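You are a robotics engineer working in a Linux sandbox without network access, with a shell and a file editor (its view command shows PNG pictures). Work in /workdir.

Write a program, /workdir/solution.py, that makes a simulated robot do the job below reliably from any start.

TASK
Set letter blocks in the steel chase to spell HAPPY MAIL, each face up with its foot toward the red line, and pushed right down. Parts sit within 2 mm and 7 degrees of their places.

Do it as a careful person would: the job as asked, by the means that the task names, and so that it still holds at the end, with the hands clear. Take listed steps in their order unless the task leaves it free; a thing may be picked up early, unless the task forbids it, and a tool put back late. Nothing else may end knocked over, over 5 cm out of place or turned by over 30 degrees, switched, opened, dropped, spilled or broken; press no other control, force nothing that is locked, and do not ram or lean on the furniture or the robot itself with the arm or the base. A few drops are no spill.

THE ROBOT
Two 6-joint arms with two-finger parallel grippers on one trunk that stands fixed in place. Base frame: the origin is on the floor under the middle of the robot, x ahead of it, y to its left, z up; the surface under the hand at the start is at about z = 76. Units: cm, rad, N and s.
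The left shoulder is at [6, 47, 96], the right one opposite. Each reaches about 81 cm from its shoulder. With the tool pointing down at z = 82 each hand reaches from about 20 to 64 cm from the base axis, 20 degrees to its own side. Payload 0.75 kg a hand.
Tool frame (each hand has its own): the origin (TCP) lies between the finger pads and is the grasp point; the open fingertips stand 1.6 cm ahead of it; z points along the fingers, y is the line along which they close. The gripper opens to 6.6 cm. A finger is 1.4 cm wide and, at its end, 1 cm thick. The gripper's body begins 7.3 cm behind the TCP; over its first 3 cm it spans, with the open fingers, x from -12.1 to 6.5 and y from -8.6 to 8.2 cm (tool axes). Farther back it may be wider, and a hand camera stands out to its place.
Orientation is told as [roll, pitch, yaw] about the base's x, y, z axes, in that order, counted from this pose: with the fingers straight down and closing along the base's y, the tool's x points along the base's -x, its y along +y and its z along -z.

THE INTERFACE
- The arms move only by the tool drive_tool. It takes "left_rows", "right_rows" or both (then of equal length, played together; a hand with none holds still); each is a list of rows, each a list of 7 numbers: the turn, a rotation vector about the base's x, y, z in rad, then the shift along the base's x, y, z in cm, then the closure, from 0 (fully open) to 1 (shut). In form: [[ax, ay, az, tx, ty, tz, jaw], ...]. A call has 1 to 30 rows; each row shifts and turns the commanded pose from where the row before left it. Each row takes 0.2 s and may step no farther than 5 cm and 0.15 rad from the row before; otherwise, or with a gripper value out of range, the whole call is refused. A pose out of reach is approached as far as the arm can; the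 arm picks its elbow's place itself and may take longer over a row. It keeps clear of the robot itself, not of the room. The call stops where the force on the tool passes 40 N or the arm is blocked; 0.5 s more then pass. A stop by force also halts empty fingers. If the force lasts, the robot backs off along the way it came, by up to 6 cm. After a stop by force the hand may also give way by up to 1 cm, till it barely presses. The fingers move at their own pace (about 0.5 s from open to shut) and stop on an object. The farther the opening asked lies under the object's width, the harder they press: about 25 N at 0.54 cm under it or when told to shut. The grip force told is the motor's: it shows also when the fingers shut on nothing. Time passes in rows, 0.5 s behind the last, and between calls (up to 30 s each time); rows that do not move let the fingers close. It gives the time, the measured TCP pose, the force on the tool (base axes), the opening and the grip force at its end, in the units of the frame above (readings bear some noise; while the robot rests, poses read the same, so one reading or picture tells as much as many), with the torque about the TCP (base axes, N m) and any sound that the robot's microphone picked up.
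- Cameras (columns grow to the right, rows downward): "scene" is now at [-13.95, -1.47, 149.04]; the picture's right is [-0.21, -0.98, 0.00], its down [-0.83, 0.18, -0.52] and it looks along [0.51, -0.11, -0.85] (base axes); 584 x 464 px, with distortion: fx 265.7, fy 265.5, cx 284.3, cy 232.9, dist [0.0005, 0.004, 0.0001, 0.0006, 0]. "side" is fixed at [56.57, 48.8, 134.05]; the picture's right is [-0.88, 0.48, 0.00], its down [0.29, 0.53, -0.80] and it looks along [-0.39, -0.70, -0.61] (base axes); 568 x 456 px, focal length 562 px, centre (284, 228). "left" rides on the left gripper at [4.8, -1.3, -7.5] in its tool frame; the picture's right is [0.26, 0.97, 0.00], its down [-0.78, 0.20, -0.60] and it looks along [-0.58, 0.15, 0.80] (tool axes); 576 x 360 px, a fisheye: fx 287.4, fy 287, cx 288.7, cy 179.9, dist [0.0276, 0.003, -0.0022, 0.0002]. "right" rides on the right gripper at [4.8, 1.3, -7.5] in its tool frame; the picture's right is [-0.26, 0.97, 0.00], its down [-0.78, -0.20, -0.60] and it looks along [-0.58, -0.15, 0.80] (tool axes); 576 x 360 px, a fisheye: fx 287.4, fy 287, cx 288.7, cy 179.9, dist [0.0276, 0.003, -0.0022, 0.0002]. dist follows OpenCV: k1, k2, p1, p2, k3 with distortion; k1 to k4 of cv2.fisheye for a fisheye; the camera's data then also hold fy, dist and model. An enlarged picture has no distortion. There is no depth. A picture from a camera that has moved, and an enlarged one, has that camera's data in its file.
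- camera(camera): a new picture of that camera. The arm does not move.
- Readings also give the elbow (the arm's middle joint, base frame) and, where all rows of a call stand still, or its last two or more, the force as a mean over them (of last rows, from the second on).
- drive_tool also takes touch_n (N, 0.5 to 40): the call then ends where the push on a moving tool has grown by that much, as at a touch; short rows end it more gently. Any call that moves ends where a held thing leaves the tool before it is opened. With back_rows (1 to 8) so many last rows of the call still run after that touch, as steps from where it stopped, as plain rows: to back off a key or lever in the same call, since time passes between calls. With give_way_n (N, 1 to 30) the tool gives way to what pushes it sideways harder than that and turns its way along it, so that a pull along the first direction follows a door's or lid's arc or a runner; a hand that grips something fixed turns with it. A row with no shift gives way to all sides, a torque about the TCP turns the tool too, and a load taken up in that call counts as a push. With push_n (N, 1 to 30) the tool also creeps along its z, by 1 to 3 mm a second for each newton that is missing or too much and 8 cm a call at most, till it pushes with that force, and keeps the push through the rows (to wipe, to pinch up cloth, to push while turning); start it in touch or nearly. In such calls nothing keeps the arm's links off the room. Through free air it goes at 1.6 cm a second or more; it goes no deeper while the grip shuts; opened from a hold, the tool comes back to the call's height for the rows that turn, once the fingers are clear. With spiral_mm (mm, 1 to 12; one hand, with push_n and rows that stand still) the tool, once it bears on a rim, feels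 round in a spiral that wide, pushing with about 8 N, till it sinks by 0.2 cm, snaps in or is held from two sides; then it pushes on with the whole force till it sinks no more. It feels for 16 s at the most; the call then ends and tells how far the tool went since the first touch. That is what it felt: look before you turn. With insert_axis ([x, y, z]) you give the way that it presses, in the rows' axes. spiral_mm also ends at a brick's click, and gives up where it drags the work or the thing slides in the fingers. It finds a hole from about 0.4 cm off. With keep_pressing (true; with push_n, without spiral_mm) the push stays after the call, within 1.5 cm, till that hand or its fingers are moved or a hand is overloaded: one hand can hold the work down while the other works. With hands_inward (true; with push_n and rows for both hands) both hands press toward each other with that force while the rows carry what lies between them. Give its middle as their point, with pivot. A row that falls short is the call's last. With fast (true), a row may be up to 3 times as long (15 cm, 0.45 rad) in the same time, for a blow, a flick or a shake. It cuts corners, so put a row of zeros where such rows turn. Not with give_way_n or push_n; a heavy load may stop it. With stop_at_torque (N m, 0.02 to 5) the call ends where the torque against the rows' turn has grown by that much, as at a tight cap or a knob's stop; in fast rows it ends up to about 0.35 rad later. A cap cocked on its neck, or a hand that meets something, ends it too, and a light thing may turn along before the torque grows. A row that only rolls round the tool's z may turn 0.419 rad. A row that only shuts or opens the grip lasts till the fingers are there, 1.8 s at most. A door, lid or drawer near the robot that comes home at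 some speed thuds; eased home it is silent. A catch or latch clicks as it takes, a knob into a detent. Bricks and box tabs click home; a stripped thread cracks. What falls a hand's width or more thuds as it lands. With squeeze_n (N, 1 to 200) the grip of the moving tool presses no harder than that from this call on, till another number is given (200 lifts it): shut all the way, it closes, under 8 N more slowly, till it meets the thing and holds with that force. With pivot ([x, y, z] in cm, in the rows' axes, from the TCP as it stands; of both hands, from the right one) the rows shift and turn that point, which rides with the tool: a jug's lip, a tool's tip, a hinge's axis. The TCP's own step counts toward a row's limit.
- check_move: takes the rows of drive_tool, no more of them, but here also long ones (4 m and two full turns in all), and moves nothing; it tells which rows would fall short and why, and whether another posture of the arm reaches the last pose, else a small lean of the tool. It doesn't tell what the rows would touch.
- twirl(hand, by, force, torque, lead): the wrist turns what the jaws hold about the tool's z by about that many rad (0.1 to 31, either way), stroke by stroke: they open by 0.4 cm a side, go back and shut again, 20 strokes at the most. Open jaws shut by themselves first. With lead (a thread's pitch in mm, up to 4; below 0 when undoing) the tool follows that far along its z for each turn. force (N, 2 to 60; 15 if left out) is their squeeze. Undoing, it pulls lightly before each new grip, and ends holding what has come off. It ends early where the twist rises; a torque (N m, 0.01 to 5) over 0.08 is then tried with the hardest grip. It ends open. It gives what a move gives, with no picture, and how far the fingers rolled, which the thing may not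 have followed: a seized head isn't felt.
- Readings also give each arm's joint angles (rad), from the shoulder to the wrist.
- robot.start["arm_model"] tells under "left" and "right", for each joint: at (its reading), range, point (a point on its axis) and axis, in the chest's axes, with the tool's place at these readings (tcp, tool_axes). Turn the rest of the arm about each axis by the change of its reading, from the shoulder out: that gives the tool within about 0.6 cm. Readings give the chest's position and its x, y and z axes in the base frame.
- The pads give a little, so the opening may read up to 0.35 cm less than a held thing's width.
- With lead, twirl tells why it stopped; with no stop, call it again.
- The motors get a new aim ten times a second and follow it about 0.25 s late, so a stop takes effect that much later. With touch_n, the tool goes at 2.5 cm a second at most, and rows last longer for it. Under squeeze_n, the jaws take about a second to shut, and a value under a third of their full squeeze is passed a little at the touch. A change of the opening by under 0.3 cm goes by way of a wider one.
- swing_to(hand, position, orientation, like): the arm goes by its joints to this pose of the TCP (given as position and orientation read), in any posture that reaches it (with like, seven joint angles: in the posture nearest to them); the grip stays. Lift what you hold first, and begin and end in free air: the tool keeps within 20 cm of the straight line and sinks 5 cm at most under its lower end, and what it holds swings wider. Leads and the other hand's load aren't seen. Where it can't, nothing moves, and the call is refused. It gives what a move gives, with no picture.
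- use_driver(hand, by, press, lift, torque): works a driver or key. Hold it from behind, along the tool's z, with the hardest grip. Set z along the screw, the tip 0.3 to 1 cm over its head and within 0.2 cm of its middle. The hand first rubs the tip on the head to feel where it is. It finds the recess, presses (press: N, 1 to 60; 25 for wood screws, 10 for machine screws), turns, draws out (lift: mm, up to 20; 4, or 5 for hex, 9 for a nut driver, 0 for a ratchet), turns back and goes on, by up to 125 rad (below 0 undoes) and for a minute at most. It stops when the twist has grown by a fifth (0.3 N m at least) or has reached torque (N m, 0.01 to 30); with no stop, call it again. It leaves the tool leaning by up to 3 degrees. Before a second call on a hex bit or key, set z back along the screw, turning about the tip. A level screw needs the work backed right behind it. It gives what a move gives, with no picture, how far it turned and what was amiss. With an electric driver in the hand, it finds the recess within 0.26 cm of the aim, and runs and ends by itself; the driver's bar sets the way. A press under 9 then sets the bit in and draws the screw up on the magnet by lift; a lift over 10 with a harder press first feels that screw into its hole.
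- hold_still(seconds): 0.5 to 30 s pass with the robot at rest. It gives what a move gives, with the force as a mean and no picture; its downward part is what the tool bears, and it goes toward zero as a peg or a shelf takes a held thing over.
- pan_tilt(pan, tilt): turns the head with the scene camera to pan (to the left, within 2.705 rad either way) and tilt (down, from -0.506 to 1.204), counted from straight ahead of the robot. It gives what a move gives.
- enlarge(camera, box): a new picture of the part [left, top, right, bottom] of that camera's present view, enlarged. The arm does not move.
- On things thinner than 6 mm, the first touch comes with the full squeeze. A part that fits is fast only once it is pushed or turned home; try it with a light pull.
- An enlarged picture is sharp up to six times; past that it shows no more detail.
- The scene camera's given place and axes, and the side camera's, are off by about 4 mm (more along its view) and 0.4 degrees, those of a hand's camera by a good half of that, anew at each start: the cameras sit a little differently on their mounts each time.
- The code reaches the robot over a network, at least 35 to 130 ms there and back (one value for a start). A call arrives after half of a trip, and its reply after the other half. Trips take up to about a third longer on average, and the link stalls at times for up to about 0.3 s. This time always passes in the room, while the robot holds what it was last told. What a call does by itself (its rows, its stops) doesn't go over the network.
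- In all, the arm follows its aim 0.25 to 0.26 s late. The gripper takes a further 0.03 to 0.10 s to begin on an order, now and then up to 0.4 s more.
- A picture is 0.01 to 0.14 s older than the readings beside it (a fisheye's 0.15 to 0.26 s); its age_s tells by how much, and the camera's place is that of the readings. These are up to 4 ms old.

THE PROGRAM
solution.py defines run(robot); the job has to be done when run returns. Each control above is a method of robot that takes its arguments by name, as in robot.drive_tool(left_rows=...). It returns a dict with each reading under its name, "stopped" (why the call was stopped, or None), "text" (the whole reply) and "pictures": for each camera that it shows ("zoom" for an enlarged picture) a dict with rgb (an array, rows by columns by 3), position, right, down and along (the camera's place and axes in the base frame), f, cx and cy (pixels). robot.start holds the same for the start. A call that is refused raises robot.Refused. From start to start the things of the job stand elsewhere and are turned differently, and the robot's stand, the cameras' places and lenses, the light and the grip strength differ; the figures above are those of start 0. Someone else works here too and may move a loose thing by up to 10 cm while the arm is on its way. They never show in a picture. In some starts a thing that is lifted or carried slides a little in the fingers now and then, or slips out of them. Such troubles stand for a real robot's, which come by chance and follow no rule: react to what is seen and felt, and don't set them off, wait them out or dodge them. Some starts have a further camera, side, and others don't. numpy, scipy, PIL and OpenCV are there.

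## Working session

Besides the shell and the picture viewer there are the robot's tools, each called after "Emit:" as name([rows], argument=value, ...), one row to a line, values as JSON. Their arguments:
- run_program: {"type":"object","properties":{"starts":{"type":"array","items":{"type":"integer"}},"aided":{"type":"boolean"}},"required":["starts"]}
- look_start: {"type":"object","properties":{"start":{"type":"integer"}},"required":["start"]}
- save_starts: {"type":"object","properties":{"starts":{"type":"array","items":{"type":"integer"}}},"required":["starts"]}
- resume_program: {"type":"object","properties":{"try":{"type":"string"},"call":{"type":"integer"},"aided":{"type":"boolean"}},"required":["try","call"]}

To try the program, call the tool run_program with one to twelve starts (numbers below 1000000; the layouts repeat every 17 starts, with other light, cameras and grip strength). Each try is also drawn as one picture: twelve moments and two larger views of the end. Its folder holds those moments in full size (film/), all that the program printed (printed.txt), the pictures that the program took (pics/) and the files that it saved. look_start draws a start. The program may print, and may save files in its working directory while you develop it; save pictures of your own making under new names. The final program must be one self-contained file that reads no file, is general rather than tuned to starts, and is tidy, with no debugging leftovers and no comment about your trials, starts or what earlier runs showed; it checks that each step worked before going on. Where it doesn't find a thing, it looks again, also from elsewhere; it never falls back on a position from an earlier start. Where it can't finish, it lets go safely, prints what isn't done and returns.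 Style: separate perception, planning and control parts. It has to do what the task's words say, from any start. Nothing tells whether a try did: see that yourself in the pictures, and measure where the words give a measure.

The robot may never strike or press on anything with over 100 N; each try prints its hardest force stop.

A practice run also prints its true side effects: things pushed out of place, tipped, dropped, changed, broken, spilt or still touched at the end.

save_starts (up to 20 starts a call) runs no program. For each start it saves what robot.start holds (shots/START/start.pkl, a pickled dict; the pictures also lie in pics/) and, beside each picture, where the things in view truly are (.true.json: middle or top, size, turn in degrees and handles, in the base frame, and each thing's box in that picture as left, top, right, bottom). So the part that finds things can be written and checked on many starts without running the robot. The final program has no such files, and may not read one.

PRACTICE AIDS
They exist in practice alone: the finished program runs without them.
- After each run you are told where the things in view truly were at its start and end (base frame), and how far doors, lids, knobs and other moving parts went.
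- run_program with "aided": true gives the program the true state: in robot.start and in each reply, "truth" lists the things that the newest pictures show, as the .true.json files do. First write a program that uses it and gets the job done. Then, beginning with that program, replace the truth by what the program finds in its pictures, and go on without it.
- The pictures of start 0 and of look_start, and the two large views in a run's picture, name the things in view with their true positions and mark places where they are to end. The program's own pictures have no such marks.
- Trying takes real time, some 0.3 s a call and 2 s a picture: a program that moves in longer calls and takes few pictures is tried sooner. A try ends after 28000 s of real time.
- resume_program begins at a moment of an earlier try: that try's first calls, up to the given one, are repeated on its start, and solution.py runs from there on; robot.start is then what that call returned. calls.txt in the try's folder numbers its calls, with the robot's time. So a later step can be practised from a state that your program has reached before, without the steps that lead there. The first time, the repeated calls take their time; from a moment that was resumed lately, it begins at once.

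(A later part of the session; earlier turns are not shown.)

```bash
cd /workdir && cat src/c_vision.py
```

```text
# ======================================================================
# Perception: fitting known shapes to pictures
# ======================================================================

# The change of colour across an edge, from its left to its right.
DARK_TO_LIGHT = np.array([0.5, 0.4, 0.1])
INK_TO_WOOD = np.array([0.9, 0.1, -0.5])
WOOD_TO_STEEL = np.array([-0.8, 0.0, 0.8])
RED_TO_GREY = np.array([-0.5, 0.6, 0.3])
ANY_CHANGE = np.zeros(3)


def sample(image, pixels):
    flat = pixels.reshape(-1, pixels.shape[-2], 2).astype(np.float32)
    values = cv2.remap(image, flat, None, cv2.INTER_LINEAR, borderMode=cv2.BORDER_CONSTANT)
    return values.reshape(pixels.shape[:-1] + image.shape[2:])


def redness(rgb):
    red, green, blue = np.moveaxis(rgb, -1, 0)
    return np.maximum(red - 2 * green + blue, 0) / (red + green + blue + 20)


def warmth(rgb):
    return (rgb[..., 0] - rgb[..., 2]) / (rgb.sum(-1) + 20)


def brightness(rgb):
    return np.log(rgb @ DARK_TO_LIGHT.astype(np.float32) + 10)


def grid(xs, ys):
    return np.stack([*np.meshgrid(xs, ys), np.zeros((len(ys), len(xs)))], -1)


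def rectangle(x, y, half_x, half_y):
    return np.array([(-1, -1), (1, -1), (1, 1), (-1, 1)]) * [half_x, half_y] + [x, y]


def along_lines(lines, spacing, margin=0.0):
    """Evenly spaced points on (start, end) lines, and the lines' directions there."""
    points, tangents = [], []
    for start, end in np.array(lines, float):
        length = np.linalg.norm(end - start)
        count = max(1, round((length - 2 * margin) / spacing))
        ways = margin + (np.arange(count) + 0.5) / count * (length - 2 * margin)
        points.append(start + np.outer(ways / length, end - start))
        tangents.append(np.tile((end - start) / length, (count, 1)))
    return np.vstack(points), np.vstack(tangents)


def along_outlines(loops, spacing, margin=0.0):
    loops = [np.c_[corners, np.zeros(len(corners))] for corners in loops]
    return along_lines([line for loop in loops for line in zip(loop, np.roll(loop, -1, 0))], spacing, margin)


def joined_edges(*groups):
    """Joins (points, tangents, colour change) groups into three arrays."""
    return (np.vstack([g[0] for g in groups]), np.vstack([g[1] for g in groups]),
            np.vstack([np.tile(g[2], (len(g[0]), 1)) for g in groups]))


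class View:
    """A picture and its camera. Points are given in the camera's axes."""

    def __init__(self, picture):
        axes = np.transpose([picture["right"], picture["down"], picture["along"]])
        self.pose = frame(picture["position"], turn_of(axes))
        self.focal = np.array([picture["f"], picture.get("fy", picture["f"])])
        self.centre = np.array([picture["cx"], picture["cy"]])
        self.fisheye = picture["dist"] if picture.get("model") == "fisheye" else None
        self.rgb = picture["rgb"].astype(np.float32)
        self.clear = np.zeros(self.rgb.shape[:2], np.float32)
        self.clear[3:-3, 3:-3] = 1

    def project(self, points):
        side, depth = points[..., :2], np.maximum(points[..., 2:], 0.05)
        if self.fisheye is None:
            return side / depth * self.focal + self.centre
        angle = np.arctan2(np.linalg.norm(side, axis=-1, keepdims=True), depth)
        radius = angle * np.polyval([*self.fisheye[::-1], 1], angle ** 2)
        return unit(side) * radius * self.focal + self.centre

    def cover(self, corners):
        """Marks what lies behind a convex body as hidden."""
        corners = ((corners[:, None] + corners) / 2).reshape(-1, 3)
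        hull = cv2.convexHull(np.clip(self.project(corners), -2e4, 2e4).astype(np.int32))
        cv2.fillConvexPoly(self.clear, hull, 0)
        cv2.polylines(self.clear, [hull], True, 0, 5)

    def colours(self, points):
        """The colours at the points, and whether each is in plain sight."""
        pixels = self.project(points)
        return sample(self.rgb, pixels), sample(self.clear, pixels) > 0.99


class Lettering:
    """Dark letters on a plane, from (outline, x, y) items."""

    def __init__(self, items):
        self.loops = []
        for outline, x, y in items:
            for number, text in enumerate(outline.split("|")):
                loop = np.array(text.split(), np.float32).reshape(-1, 2) / 100
                anticlockwise = cv2.contourArea(loop, oriented=True) > 0
                self.loops.append((loop if anticlockwise == (number == 0) else loop[::-1]) + [x, y])
        self.outline, self.tangents = along_outlines(self.loops, 0.07, 0.04)

    def ink(self, points):
        """The share of letter, from 0 to 1, at points of the plane."""
        drawing = np.zeros((1000, 1000), np.float32)
        cv2.fillPoly(drawing, [np.int32(np.round(loop * 100 + 500)) for loop in self.loops], 1)
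        return sample(cv2.GaussianBlur(drawing, (0, 0), 5), points[..., :2] * 100 + 500)


class LetterShape(Lettering):
    """A letter block, of which so much of the height shows."""

    SLACK, LEAST_SCORE, RIM_CHANGE = 0.1, 1.42, ANY_CHANGE
    FACE = grid(*[np.linspace(-0.86, 0.86, 17)] * 2).reshape(-1, 3) - RELIEF / 2 * Z

    def __init__(self, letter, shown_height=np.inf):
        super().__init__([(LETTER_OUTLINES[letter], 0, 0)])
        self.shown_height = shown_height
        self.bare = 1 - self.ink(self.FACE)

    def patterns(self, eye):
        return [(warmth, self.FACE, self.bare)]

    def edges(self, eye):
        wall_seen = ((eye - self.outline) * np.cross(self.tangents, Z)).sum(1) > 0
        letter = self.outline - RELIEF * np.outer(wall_seen, Z)
        return joined_edges((letter, self.tangents, INK_TO_WOOD), (*self.silhouette(eye), self.RIM_CHANGE))

    def silhouette(self, eye):
        """Points on the block's outline as the eye sees it, and its directions there, with the wood to the left."""
        middle = -(BLOCK_HEIGHT + RELIEF) / 2 * Z
        core = np.array([BLOCK_HALF, BLOCK_HALF, (BLOCK_HEIGHT - RELIEF) / 2]) - BLOCK_ROUNDING
        points, tangents = [], []
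        for one, two in itertools.permutations([X, Y, Z, -X, -Y, -Z], 2):
            tangent, centre = np.cross(one, two), middle + (one + two) * core
            if tangent.any() and (eye - centre) @ one > 0 > (eye - centre) @ two:
                centre = centre + BLOCK_ROUNDING * unit(np.cross(tangent, eye - centre))
                points.append(centre + np.outer(np.linspace(-0.8, 0.8, 11), tangent))
                tangents.append(np.tile(tangent, (11, 1)))
        shown = np.vstack(points)[:, 2] > -self.shown_height
        return np.vstack(points)[shown], np.vstack(tangents)[shown]


class HeldShape(LetterShape):
    """A block in the fingers over the chase, where its wood stands out from the steel."""

    LEAST_SCORE, RIM_CHANGE = 1.3, WOOD_TO_STEEL

    def patterns(self, eye):
        points, tangents = self.silhouette(eye)
        outward = unit(np.cross(tangents, eye - points))
        band = np.vstack([points + way * outward for way in (-0.25, -0.1, 0.1, 0.25)])
        return [(warmth, np.vstack([self.FACE, band]), np.r_[self.bare, np.repeat([1, 0], len(band) // 2)])]


class ChaseShape:
    """The chase with its pockets, its red line and its print."""

    SLACK, LEAST_SCORE = 0.35, 0.9

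    def __init__(self):
        pockets = [rectangle(x, POCKET_Y, POCKET_HALF, POCKET_HALF) for x in POCKET_X.values()]
        self.walls, self.tangents = along_outlines(pockets, 0.15, 0.12)
        self.outward = np.cross(self.tangents, Z)
        self.line = along_outlines([rectangle(0, LINE_Y, *LINE_HALF)], 0.2)
        self.line_ends = along_lines([[(end * LINE_HALF[0], LINE_Y - end * 0.03, 0),
                                       (end * LINE_HALF[0], LINE_Y + end * 0.03, 0)] for end in (-1, 1)], 0.002)
        self.rim = along_outlines([rectangle(0, 0, *CHASE_HALF)], 0.3, 0.2)
        self.print = Lettering([(PRINT_OUTLINES[letter], x, PRINT_Y) for letter, x in PRINT_X])
        self.strip = grid(np.arange(-13.25, 13.3, 0.5), LINE_Y + np.array([-0.4, 0, 0.4])).reshape(-1, 3)

    @staticmethod
    def inset(points):
        """How far points lie inside the nearest pocket."""
        along = np.abs(points[..., :1] - list(POCKET_X.values())).min(-1)
        return POCKET_HALF - np.maximum(along, np.abs(points[..., 1] - POCKET_Y))

    def hollow(self, points):
        """The share of pocket, from 0 to 1, at points of the top."""
        return np.clip(0.5 + self.inset(points) / 0.4, 0, 1)

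    @staticmethod
    def red(points):
        return np.exp(-((points[..., 1] - LINE_Y) / 0.2) ** 2) * (np.abs(points[..., 0]) < LINE_HALF[0])

    def patterns(self, eye):
        inside, outside = (self.walls[::3] + way * self.outward[::3] for way in (-0.2, 0.18))
        signs = np.repeat([-1.0, 1.0], len(inside))
        return [(brightness, np.vstack([inside - 0.1 * Z, outside]), signs),
                (redness, self.strip, self.red(self.strip))]

    def edges(self, eye):
        slant = ((eye - self.walls) * self.outward).sum(1) / eye[2]
        mouths, floors = self.walls + CHAMFER * self.outward, self.walls - POCKET_DEPTH * Z
        brinks = np.where((slant[:, None] > 0) & (slant[:, None] < 1), self.walls - CHAMFER * Z, mouths)
        floor_seen = (slant < -0.05) & (self.inset(floors + (eye - floors) * POCKET_DEPTH / eye[2]) > 0.04)
        rim, along_rim = self.rim
        foot_seen = ((eye - rim) * np.cross(along_rim, Z)).sum(1) > 0.1 * eye[2]
        return joined_edges((brinks, self.tangents, DARK_TO_LIGHT),
                            (rim[foot_seen] - CHASE_HEIGHT * Z, along_rim[foot_seen], ANY_CHANGE),
                            (floors[floor_seen], self.tangents[floor_seen], -DARK_TO_LIGHT),
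                            (self.print.outline, self.print.tangents, DARK_TO_LIGHT),
                            (*self.line, RED_TO_GREY), (*self.line_ends, RED_TO_GREY), (*self.rim, ANY_CHANGE))


class FingersShape:
    """The two fingers at an opening, in the tool's frame."""

    def __init__(self, opening):
        self.opening = opening
        points, tangents = along_lines(FINGER_EDGES, 0.15)
        self.points = np.vstack([self.placed(points, side) for side in (-1, 1)])
        self.tangents = np.vstack([tangents * [side, 1, side] for side in (-1, 1)])

    def placed(self, points, side):
        return (np.array(points) + self.opening / 2 * Y) * [1, side, 1]

    def bodies(self):
        return [self.placed(part, side) for part in (FINGER_BLADE, FINGER_KNUCKLE) for side in (-1, 1)]

    def edges(self, eye):
        return joined_edges((self.points, self.tangents, DARK_TO_LIGHT))

    def patterns(self, eye):
        across = 0.15 * unit(np.cross(self.tangents, eye - self.points))
        signs = np.repeat([1.0, -1.0], len(across))
        return [(brightness, np.vstack([self.points + across, self.points - across]), signs)]


LETTERS = {letter: LetterShape(letter) for letter in LETTER_OUTLINES}
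CHASE = ChaseShape()


def correlation(seen, expected, weights):
    """Weighted correlation along the last axis; low where little is in sight."""
    total = weights.sum(-1, keepdims=True) + 1e-6
    seen = seen - (seen * weights).sum(-1, keepdims=True) / total
    expected = expected - (expected * weights).sum(-1, keepdims=True) / total
    norm = np.sqrt((weights * seen ** 2).sum(-1) * (weights * expected ** 2).sum(-1)) + 1e-6
    return (weights * seen * expected).sum(-1) / norm * np.minimum(total[..., 0] / 40, 1)


def search(view, patterns, prior, spread, draws=1500):
    """The pose, drawn from around the prior, at which the patterns match best, and that match."""
    rng = np.random.default_rng(0)
    values, vectors = np.linalg.eigh(spread)
    root = vectors * np.sqrt(np.maximum(values, 0))
    pixels_per_cm = view.focal[0] / np.linalg.norm(prior[:3, 3])
    best = np.zeros((1, 6))
    for width, blur in ((1.0, 0.14), (0.4, 0.11), (0.16, 0.08), (0.06, 0.06)):
        tried = np.repeat(best, draws // len(best), 0)
        tried = np.vstack([best, tried + width * rng.normal(size=tried.shape)])
        steps = tried @ root.T
        turns = (prior[:3, :3] @ Rotation.from_rotvec(steps[:, 3:]).as_matrix()).astype(np.float32)
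        origins = carry(prior, steps[:, None, :3]).astype(np.float32)
        match = 0
        for feature, points, expected in patterns:
            image = gaussian_filter(feature(view.rgb), blur * pixels_per_cm)
            pixels = view.project(points.astype(np.float32) @ turns.transpose(0, 2, 1) + origins)
            match = match + correlation(sample(image, pixels), expected, sample(view.clear, pixels)) / len(patterns)
        order = np.argsort(0.002 * (tried ** 2).sum(1) - match)
        best, draws = tried[order[:max(2, int(30 * width))]], min(draws, 900)
    return nudged(prior, root @ best[0]), float(match[order[0]])


def find_edges(view, pixels, along, changes, radius):
    """The clearest edges near each pixel: how far to its right they lie, and how well they show (0 to 1)."""
    offsets = np.arange(-radius - 1, radius + 1.1, 0.25)
    lines = pixels[:, None] + offsets[:, None] * along[:, None, ::-1] * [-1, 1]
    smooth = cv2.GaussianBlur(view.rgb, (0, 0), 0.6)
    profile = sum(sample(smooth, lines + shift * along[:, None]) for shift in (-2, -1, 0, 1, 2)) / 5
    slope = profile[:, 6:] - profile[:, :-6]
    unsigned = np.linalg.norm(slope, axis=-1) * 0.6 + np.abs(slope[..., 0] - slope[..., 2])
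    response = np.where(changes.any(1)[:, None], (slope * changes[:, None]).sum(-1), unsigned)
    strength = np.maximum(response[:, 1:-1] - 2, 0) * (sample(view.clear, lines[:, 4:-4]) > 0.99)
    strength *= (response[:, 1:-1] >= response[:, :-2]) & (response[:, 1:-1] > response[:, 2:])
    peaks = np.argsort(-strength, 1)[:, :2 + int(radius / 4)]
    strength = np.take_along_axis(strength, peaks, 1)
    return offsets[4:-4][peaks], strength / (strength + 10)


@dataclass
class Sighting:
    """A thing's pose in the camera's axes and how firmly the picture fixes it.

    The support is the share of its edges of known colours that were found; the likeness
    tells how well all its edges show.
    """
    pose: np.ndarray
    information: np.ndarray
    support: float = 0.0
    likeness: float = 0.0


def fit(view, shape, prior, spread, pose, slack=0.15):
    """Lays the shape's edges on the picture's, from many first guesses within about the slack of the pose."""
    rng = np.random.default_rng(0)
    stiffness = np.linalg.inv(spread + 1e-7 * np.eye(6))
    distance = min(np.linalg.norm(pose[:3, 3]), 14.0)
    for radius, tries in ((max(4, round(slack * view.focal[0] / distance)), 80), (3, 8), (2, 1)):
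        points, tangents, changes = shape.edges(inverse(pose)[:3, 3])
        pixels = view.project(carry(pose, points))
        shown = sample(view.clear, pixels) > 0.99
        if shown.sum() < 12:
            return Sighting(pose, np.zeros((6, 6)))
        points, tangents, changes, pixels = points[shown], tangents[shown], changes[shown], pixels[shown]
        along = unit(view.project(carry(pose, points + 0.01 * tangents)) - pixels)
        offsets, quality = find_edges(view, pixels, along, changes, radius)
        moved = np.stack([view.project(carry(nudged(pose, 1e-4 * axis), points)) - pixels for axis in np.eye(6)], 1)
        slopes = (moved * along[:, None, ::-1] * [-1, 1]).sum(-1) / 1e-4
        leeway = np.linalg.inv(stiffness + slopes.T @ slopes / len(slopes) / (0.35 * radius) ** 2)
        steps = rng.normal(size=(tries, 6)) @ np.linalg.cholesky(leeway).T
        steps[0] = 0
        off_prior = step_to(prior, pose)
        for blur in np.geomspace(min(2.5, radius / 2), 0.7, 10):
            matches = quality * np.exp(-0.5 * ((offsets - (steps @ slopes.T)[..., None]) / blur) ** 2)
            totals = matches.sum(-1) + 0.25
            information = (slopes.T * (1 - 0.25 / totals)[:, None]) @ slopes / (2 * blur ** 2)
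            pulls = ((matches * offsets).sum(-1) / totals) @ slopes / (2 * blur ** 2) - stiffness @ off_prior
            steps = np.linalg.solve(information + stiffness, pulls[..., None])[..., 0]
        best = np.argmax(np.log(totals).sum(1) - ((steps + off_prior) @ stiffness * (steps + off_prior)).sum(1))
        pose = nudged(pose, steps[best])
    likeness = matches[best].sum(-1)
    found = likeness[changes.any(1)] > 0.1
    return Sighting(pose, information[best], found.sum() / max(len(found), 25), likeness.mean())


def recognise(view, shape, prior, spread):
    """A sighting of the shape near the prior, or None where it doesn't show."""
    wide = np.trace(spread[:3, :3]) > 0.5
    guess, match = search(view, shape.patterns(inverse(prior)[:3, 3]), prior, spread, 4000 if wide else 900)
    sighting = fit(view, shape, prior, spread, guess, shape.SLACK)
    return sighting if match + sighting.support > shape.LEAST_SCORE else None


def trace(view, shape, prior, spread, quarters):
    """The pose of a block near the prior, tipped any way and turned by one of the quarters; None if not clear."""
    sightings = []
    for tip, quarter in itertools.product([np.zeros(3), X, -X, Y, -Y], quarters):
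        pose = prior @ frame(BLOCK_CENTRE, 0.5 * tip) @ frame(-BLOCK_CENTRE, quarter * np.pi / 2 * Z)
        for _ in range(2):
            guess, match = search(view, shape.patterns(inverse(pose)[:3, 3]), pose, spread, 2500)
            sighting, pose = fit(view, shape, pose, spread, guess, shape.SLACK), guess
            near = np.linalg.norm(carry(sighting.pose - prior, BLOCK_CENTRE)) < 2.1
            if near and match + sighting.support > 1.75:
                sightings.append(sighting)
    return max(sightings, key=lambda s: s.likeness).pose if sightings else None


def variances(shift, turn, pivot=(0, 0, 0)):
    """The spread of a pose that may be shifted, and turned about a point, by about so much."""
    lever = np.eye(6)
    lever[:3, 3:] = np.cross(pivot, np.eye(3)).T
    return lever @ np.diag(np.r_[np.broadcast_to(shift, 3), np.broadcast_to(turn, 3)] ** 2) @ lever.T
```

```bash
cd /workdir && python3 -c "
from PIL import Image
fs=['011_left','013_left','016_zoom','020_zoom']
ims=[Image.open('runs/030_start300/pics/%s.png'%f).convert('RGB') for f in fs]
print([i.size for i in ims])
W=Image.new('RGB',(1400,1100))
W.paste(ims[0].resize((700,437)),(0,0));W.paste(ims[1].resize((700,437)),(700,0))
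W.paste(ims[2].resize((700,583)),(0,440));W.paste(ims[3].resize((700,583)),(700,440))
W.save('/tmp/m.png')"; ls dev; ls shots | head -80
```

```text
[(576, 360), (576, 360), (576, 576), (576, 576)]
ac.py
an1.py
an2.py
an3.py
an4.py
b1.py
b2.py
b3.py
b4.py
b5.py
b6.py
b7.py
b8.py
belief.py
bundle.py
c1.pkl
c1.py
c2.pkl
c2.py
c3.pkl
c3.py
c4.py
cam.py
chase14.pkl
chase14b.pkl
collect.py
e1.py
e2.py
ed.py
fing.pkl
fing.py
fit0.py
fits.py
gl0.py
gl1.py
gl2.py
glyph.py
grab.py
grab2.py
h1.pkl
h1.py
h2.py
h3.py
hooks.py
i1.py
i2.py
ink.npy
kin.py
lag2.py
lag3.py
lagfit.py
lib.py
nb.py
p1.py
p2.py
pics.py
provoke.py
pv1.txt
pv2.txt
replay.py
s1.py
s2.py
s3.py
s4.py
s5.py
simple.py
st.py
sum.py
t1.py
t2.py
t3.py
top14.pkl
track.py
util.py
vertex.py
w1.py
w2.py
w3.py
wrap.py
x1.py
x2.py
x3.py
0
1
10
11
12
13
14
15
16
2
3
4
5
6
7
8
9
```

View /tmp/m.png

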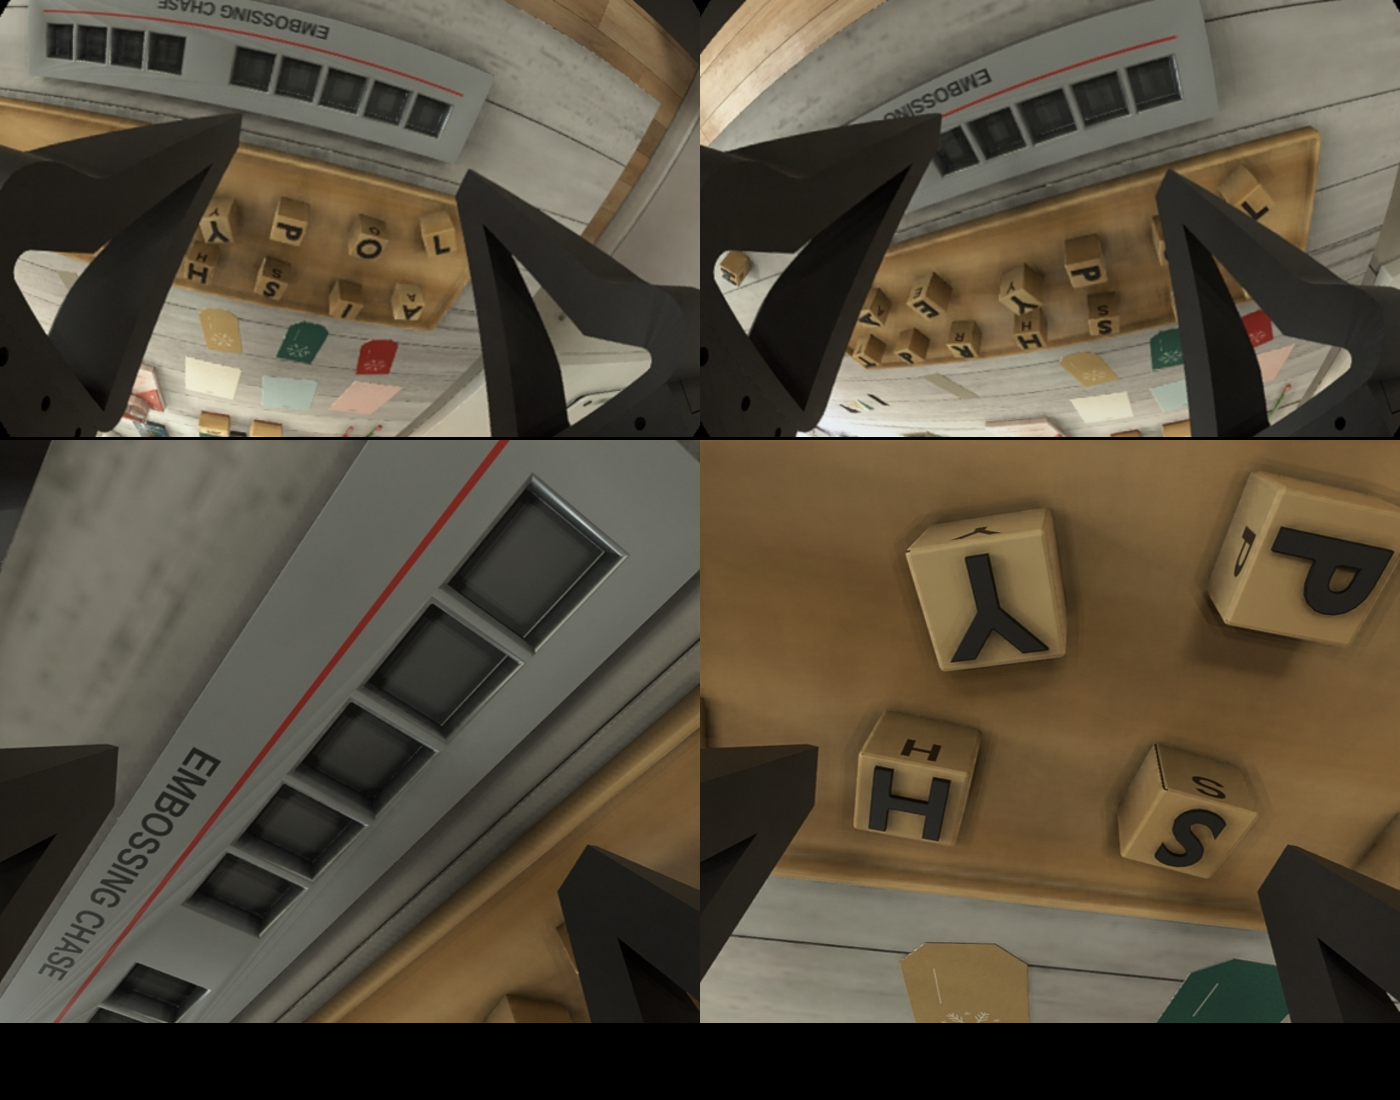

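```bash
cd /workdir && cat dev/replay.py dev/lib.py dev/fits.py dev/util.py | head -200; cat runs/030_start300/pics/011_left.json; df -h . | tail -1; nproc; ls runs | wc -l; ls runs/*/log.pkl | wc -l
```

```text
exec(open('/workdir/dev/lib.py').read())
FITS=[]
class End(BaseException): pass
class Fake:
    class Refused(Exception): pass
    def __init__(s,d,upto=10**9):
        s.d=d; s.start,s.calls=pickle.load(open(d+'/log.pkl','rb')); s.i=0; s.upto=upto; s.files=sorted([f for f in glob.glob(d+'/pics/*.png') if '/000_' not in f],key=lambda f:int(os.path.basename(f).split('_')[0])); s.fill(s.start,0)
    def fill(s,r,i):
        for k,p in r['pictures'].items(): p['rgb']=np.array(Image.open(s.files.pop(0) if i else f'{s.d}/pics/000_{k}.png').convert('RGB'))
        return r
    def __getattr__(s,name):
        def call(**kw):
            if s.i>=min(len(s.calls),s.upto): raise End
            n,k,r=s.calls[s.i]; s.i+=1
            if n!=name: print('diverged at',s.i,n,name); raise End
            return s.fill(dict(r,pictures={a:dict(b) for a,b in r['pictures'].items()}),s.i)
        return call
def replay(d,upto=10**9,quiet=False):
    R=Fake(d,upto); np.set_printoptions(precision=2)
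    exec(open('/workdir/dev/hooks.py').read(),globals(),{'say':lambda *a:quiet or print('[%d]'%R.i,*a)})
    j=Job(R)
    try: j.run()
    except End: pass
    return j
def show_fits(F,cols=3,sc=1):
    ims=[];last=None
    for v,s,p,r in F:
        if v.tag==last: items.append((s,r.pose)); ims[-1]=overlay(v,items)
        else: items=[(s,r.pose)]; ims.append(overlay(v,items))
        last=v.tag
    sheet(ims,cols,sc=sc)
if __name__=='__main__':
    j=replay(sys.argv[1],int(sys.argv[2]) if len(sys.argv)>2 else 10**9,quiet=True); show_fits(FITS[-int(sys.argv[3]) if len(sys.argv)>3 else -9:])
import sys,json,glob,pickle,time,os
from PIL import Image
for f in sorted(glob.glob('/workdir/src/[a-z]_*.py')): exec(compile(open(f).read(),f,'exec'))
np.set_printoptions(precision=3,suppress=True,linewidth=200)
def loadpic(f):
    d=json.load(open(f[:-4]+'.json')); d['rgb']=np.array(Image.open(f).convert('RGB')); return d
def sheet(ims,cols,name='/workdir/pics/a.png',sc=1):
    ims=[Image.fromarray(p if p.dtype==np.uint8 else np.clip(p,0,255).astype(np.uint8)).convert('RGB') for p in ims]
    ims=[i.resize((int(i.size[0]*sc),int(i.size[1]*sc)),Image.LANCZOS) for i in ims]
    w=max(i.size[0] for i in ims); h=max(i.size[1] for i in ims)
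    W=Image.new('RGB',(w*cols,h*((len(ims)+cols-1)//cols)))
    for j,i in enumerate(ims): W.paste(i,((j%cols)*w,(j//cols)*h))
    W.save(name)
def overlay(view,items,gamma=.7,mask=True):
    im=(255*(view.rgb/255.)**gamma).astype(np.uint8).copy()
    if mask:
        e=cv2.morphologyEx(view.clear,cv2.MORPH_GRADIENT,np.ones((2,2)))>0; im[e]=(80,80,255)
    for shape,pose in items:
        P,T,C=shape.edges(inverse(pose)[:3,3]); u=view.project(carry(pose,P))
        for (x,y),c in zip(np.round(u).astype(int),C):
            if 0<=x<im.shape[1]-1 and 0<=y<im.shape[0]-1: im[y:y+2,x:x+2]=(0,255,0) if c.any() else (255,255,0)
    return im
def crop(view,items,centre,half=100,sc=4,gamma=.6):
    x0,y0=(np.array(centre)-half).astype(int); M=np.array([[sc,0,-x0*sc],[0,sc,-y0*sc]],float)
    im=cv2.warpAffine((255*(view.rgb/255.)**gamma).astype(np.uint8),M,(2*half*sc,)*2,flags=cv2.INTER_CUBIC)
    for shape,pose,col in items:
        P,T,C=shape.edges(inverse(pose)[:3,3]); u=(view.project(carry(pose,P))-[x0,y0])*sc
        for x,y in np.round(u).astype(int): cv2.circle(im,(int(x),int(y)),1,col,-1)
    return im
def asview(d):
    v=View.__new__(View); v.__dict__.update(d); v.rgb=v.rgb.astype(np.float32); v.clear=v.clear.astype(np.float32); return v
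# python3 dev/fits.py runs/X  -> caches all fits (view, shape name, prior, sighting, call no, truth) in runs/X/fits.pkl, using the run's own code
import sys,pickle,glob,os
import numpy as np
from PIL import Image
d=sys.argv[1]
exec(open(d+'/solution.py').read().split('HOOKS = ')[0])
exec(open('/workdir/dev/replay.py').read().split('\n',1)[1].split('def replay')[0])
R=Fake(d); j=Job(R); out=[]
f0=fit
def fit(view,shape,prior,spread,*a):
    r=f0(view,shape,prior,spread,*a)
    n=([k for k,v in LETTERS.items() if v is shape] or [type(shape).__name__])[0]
    v=dict(view.__dict__); v['rgb']=view.__dict__.setdefault('_u8',view.rgb.astype(np.uint8)); v['clear']=view.clear.astype(np.uint8); v.pop('_u8',None)
    side='left' if R.calls[R.i-1][1].get('camera')=='left' else 'right'
    out.append(dict(call=R.i,name=n,view=v,prior=prior,spread=spread,pose=r.pose,info=r.information,support=r.support,side=side,mount=j.eyes[side].mount,told=j.eyes[side].told_mount,truth=R.calls[R.i-1][2].get('truth'),opening=j.arms[side].opening,held=j.arms[side].holds_block()))
    return r
try: j.run()
except End: pass
pickle.dump(out,open(d+'/fits.pkl','wb'))
import sys,json,glob,pickle
exec(open('/workdir/dev/kin.py').read()); exec(open('/workdir/dev/cam.py').read())
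from PIL import Image
np.set_printoptions(precision=3,suppress=True,linewidth=200)
def loadpic(f):
    d=json.load(open(f[:-4]+'.json')); d['rgb']=np.array(Image.open(f).convert('RGB')); return d
def sheet(ims,cols,name,sc=1):
    ims=[Image.fromarray(p if p.dtype==np.uint8 else np.clip(p,0,255).astype(np.uint8)).convert('RGB') for p in ims]
    ims=[i.resize((int(i.size[0]*sc),int(i.size[1]*sc)),Image.LANCZOS) for i in ims]
    w=max(i.size[0] for i in ims); h=max(i.size[1] for i in ims)
    W=Image.new('RGB',(w*cols,h*((len(ims)+cols-1)//cols)))
    for j,i in enumerate(ims): W.paste(i,((j%cols)*w,(j//cols)*h))
    W.save(name)
{"position": [24.52, 4.82, 95.81], "right": [-0.2581, 0.9661, -0.0009], "down": [0.7758, 0.2078, 0.5958], "along": [0.5758, 0.1531, -0.8032], "f": 287.4, "cx": 288.7, "cy": 179.9, "fy": 287.0, "dist": [0.0276, 0.003, -0.0022, 0.0002], "model": "fisheye", "age_s": 0.223}/dev/vda        252G  5.6G   76G   7% /
2
112
82
```

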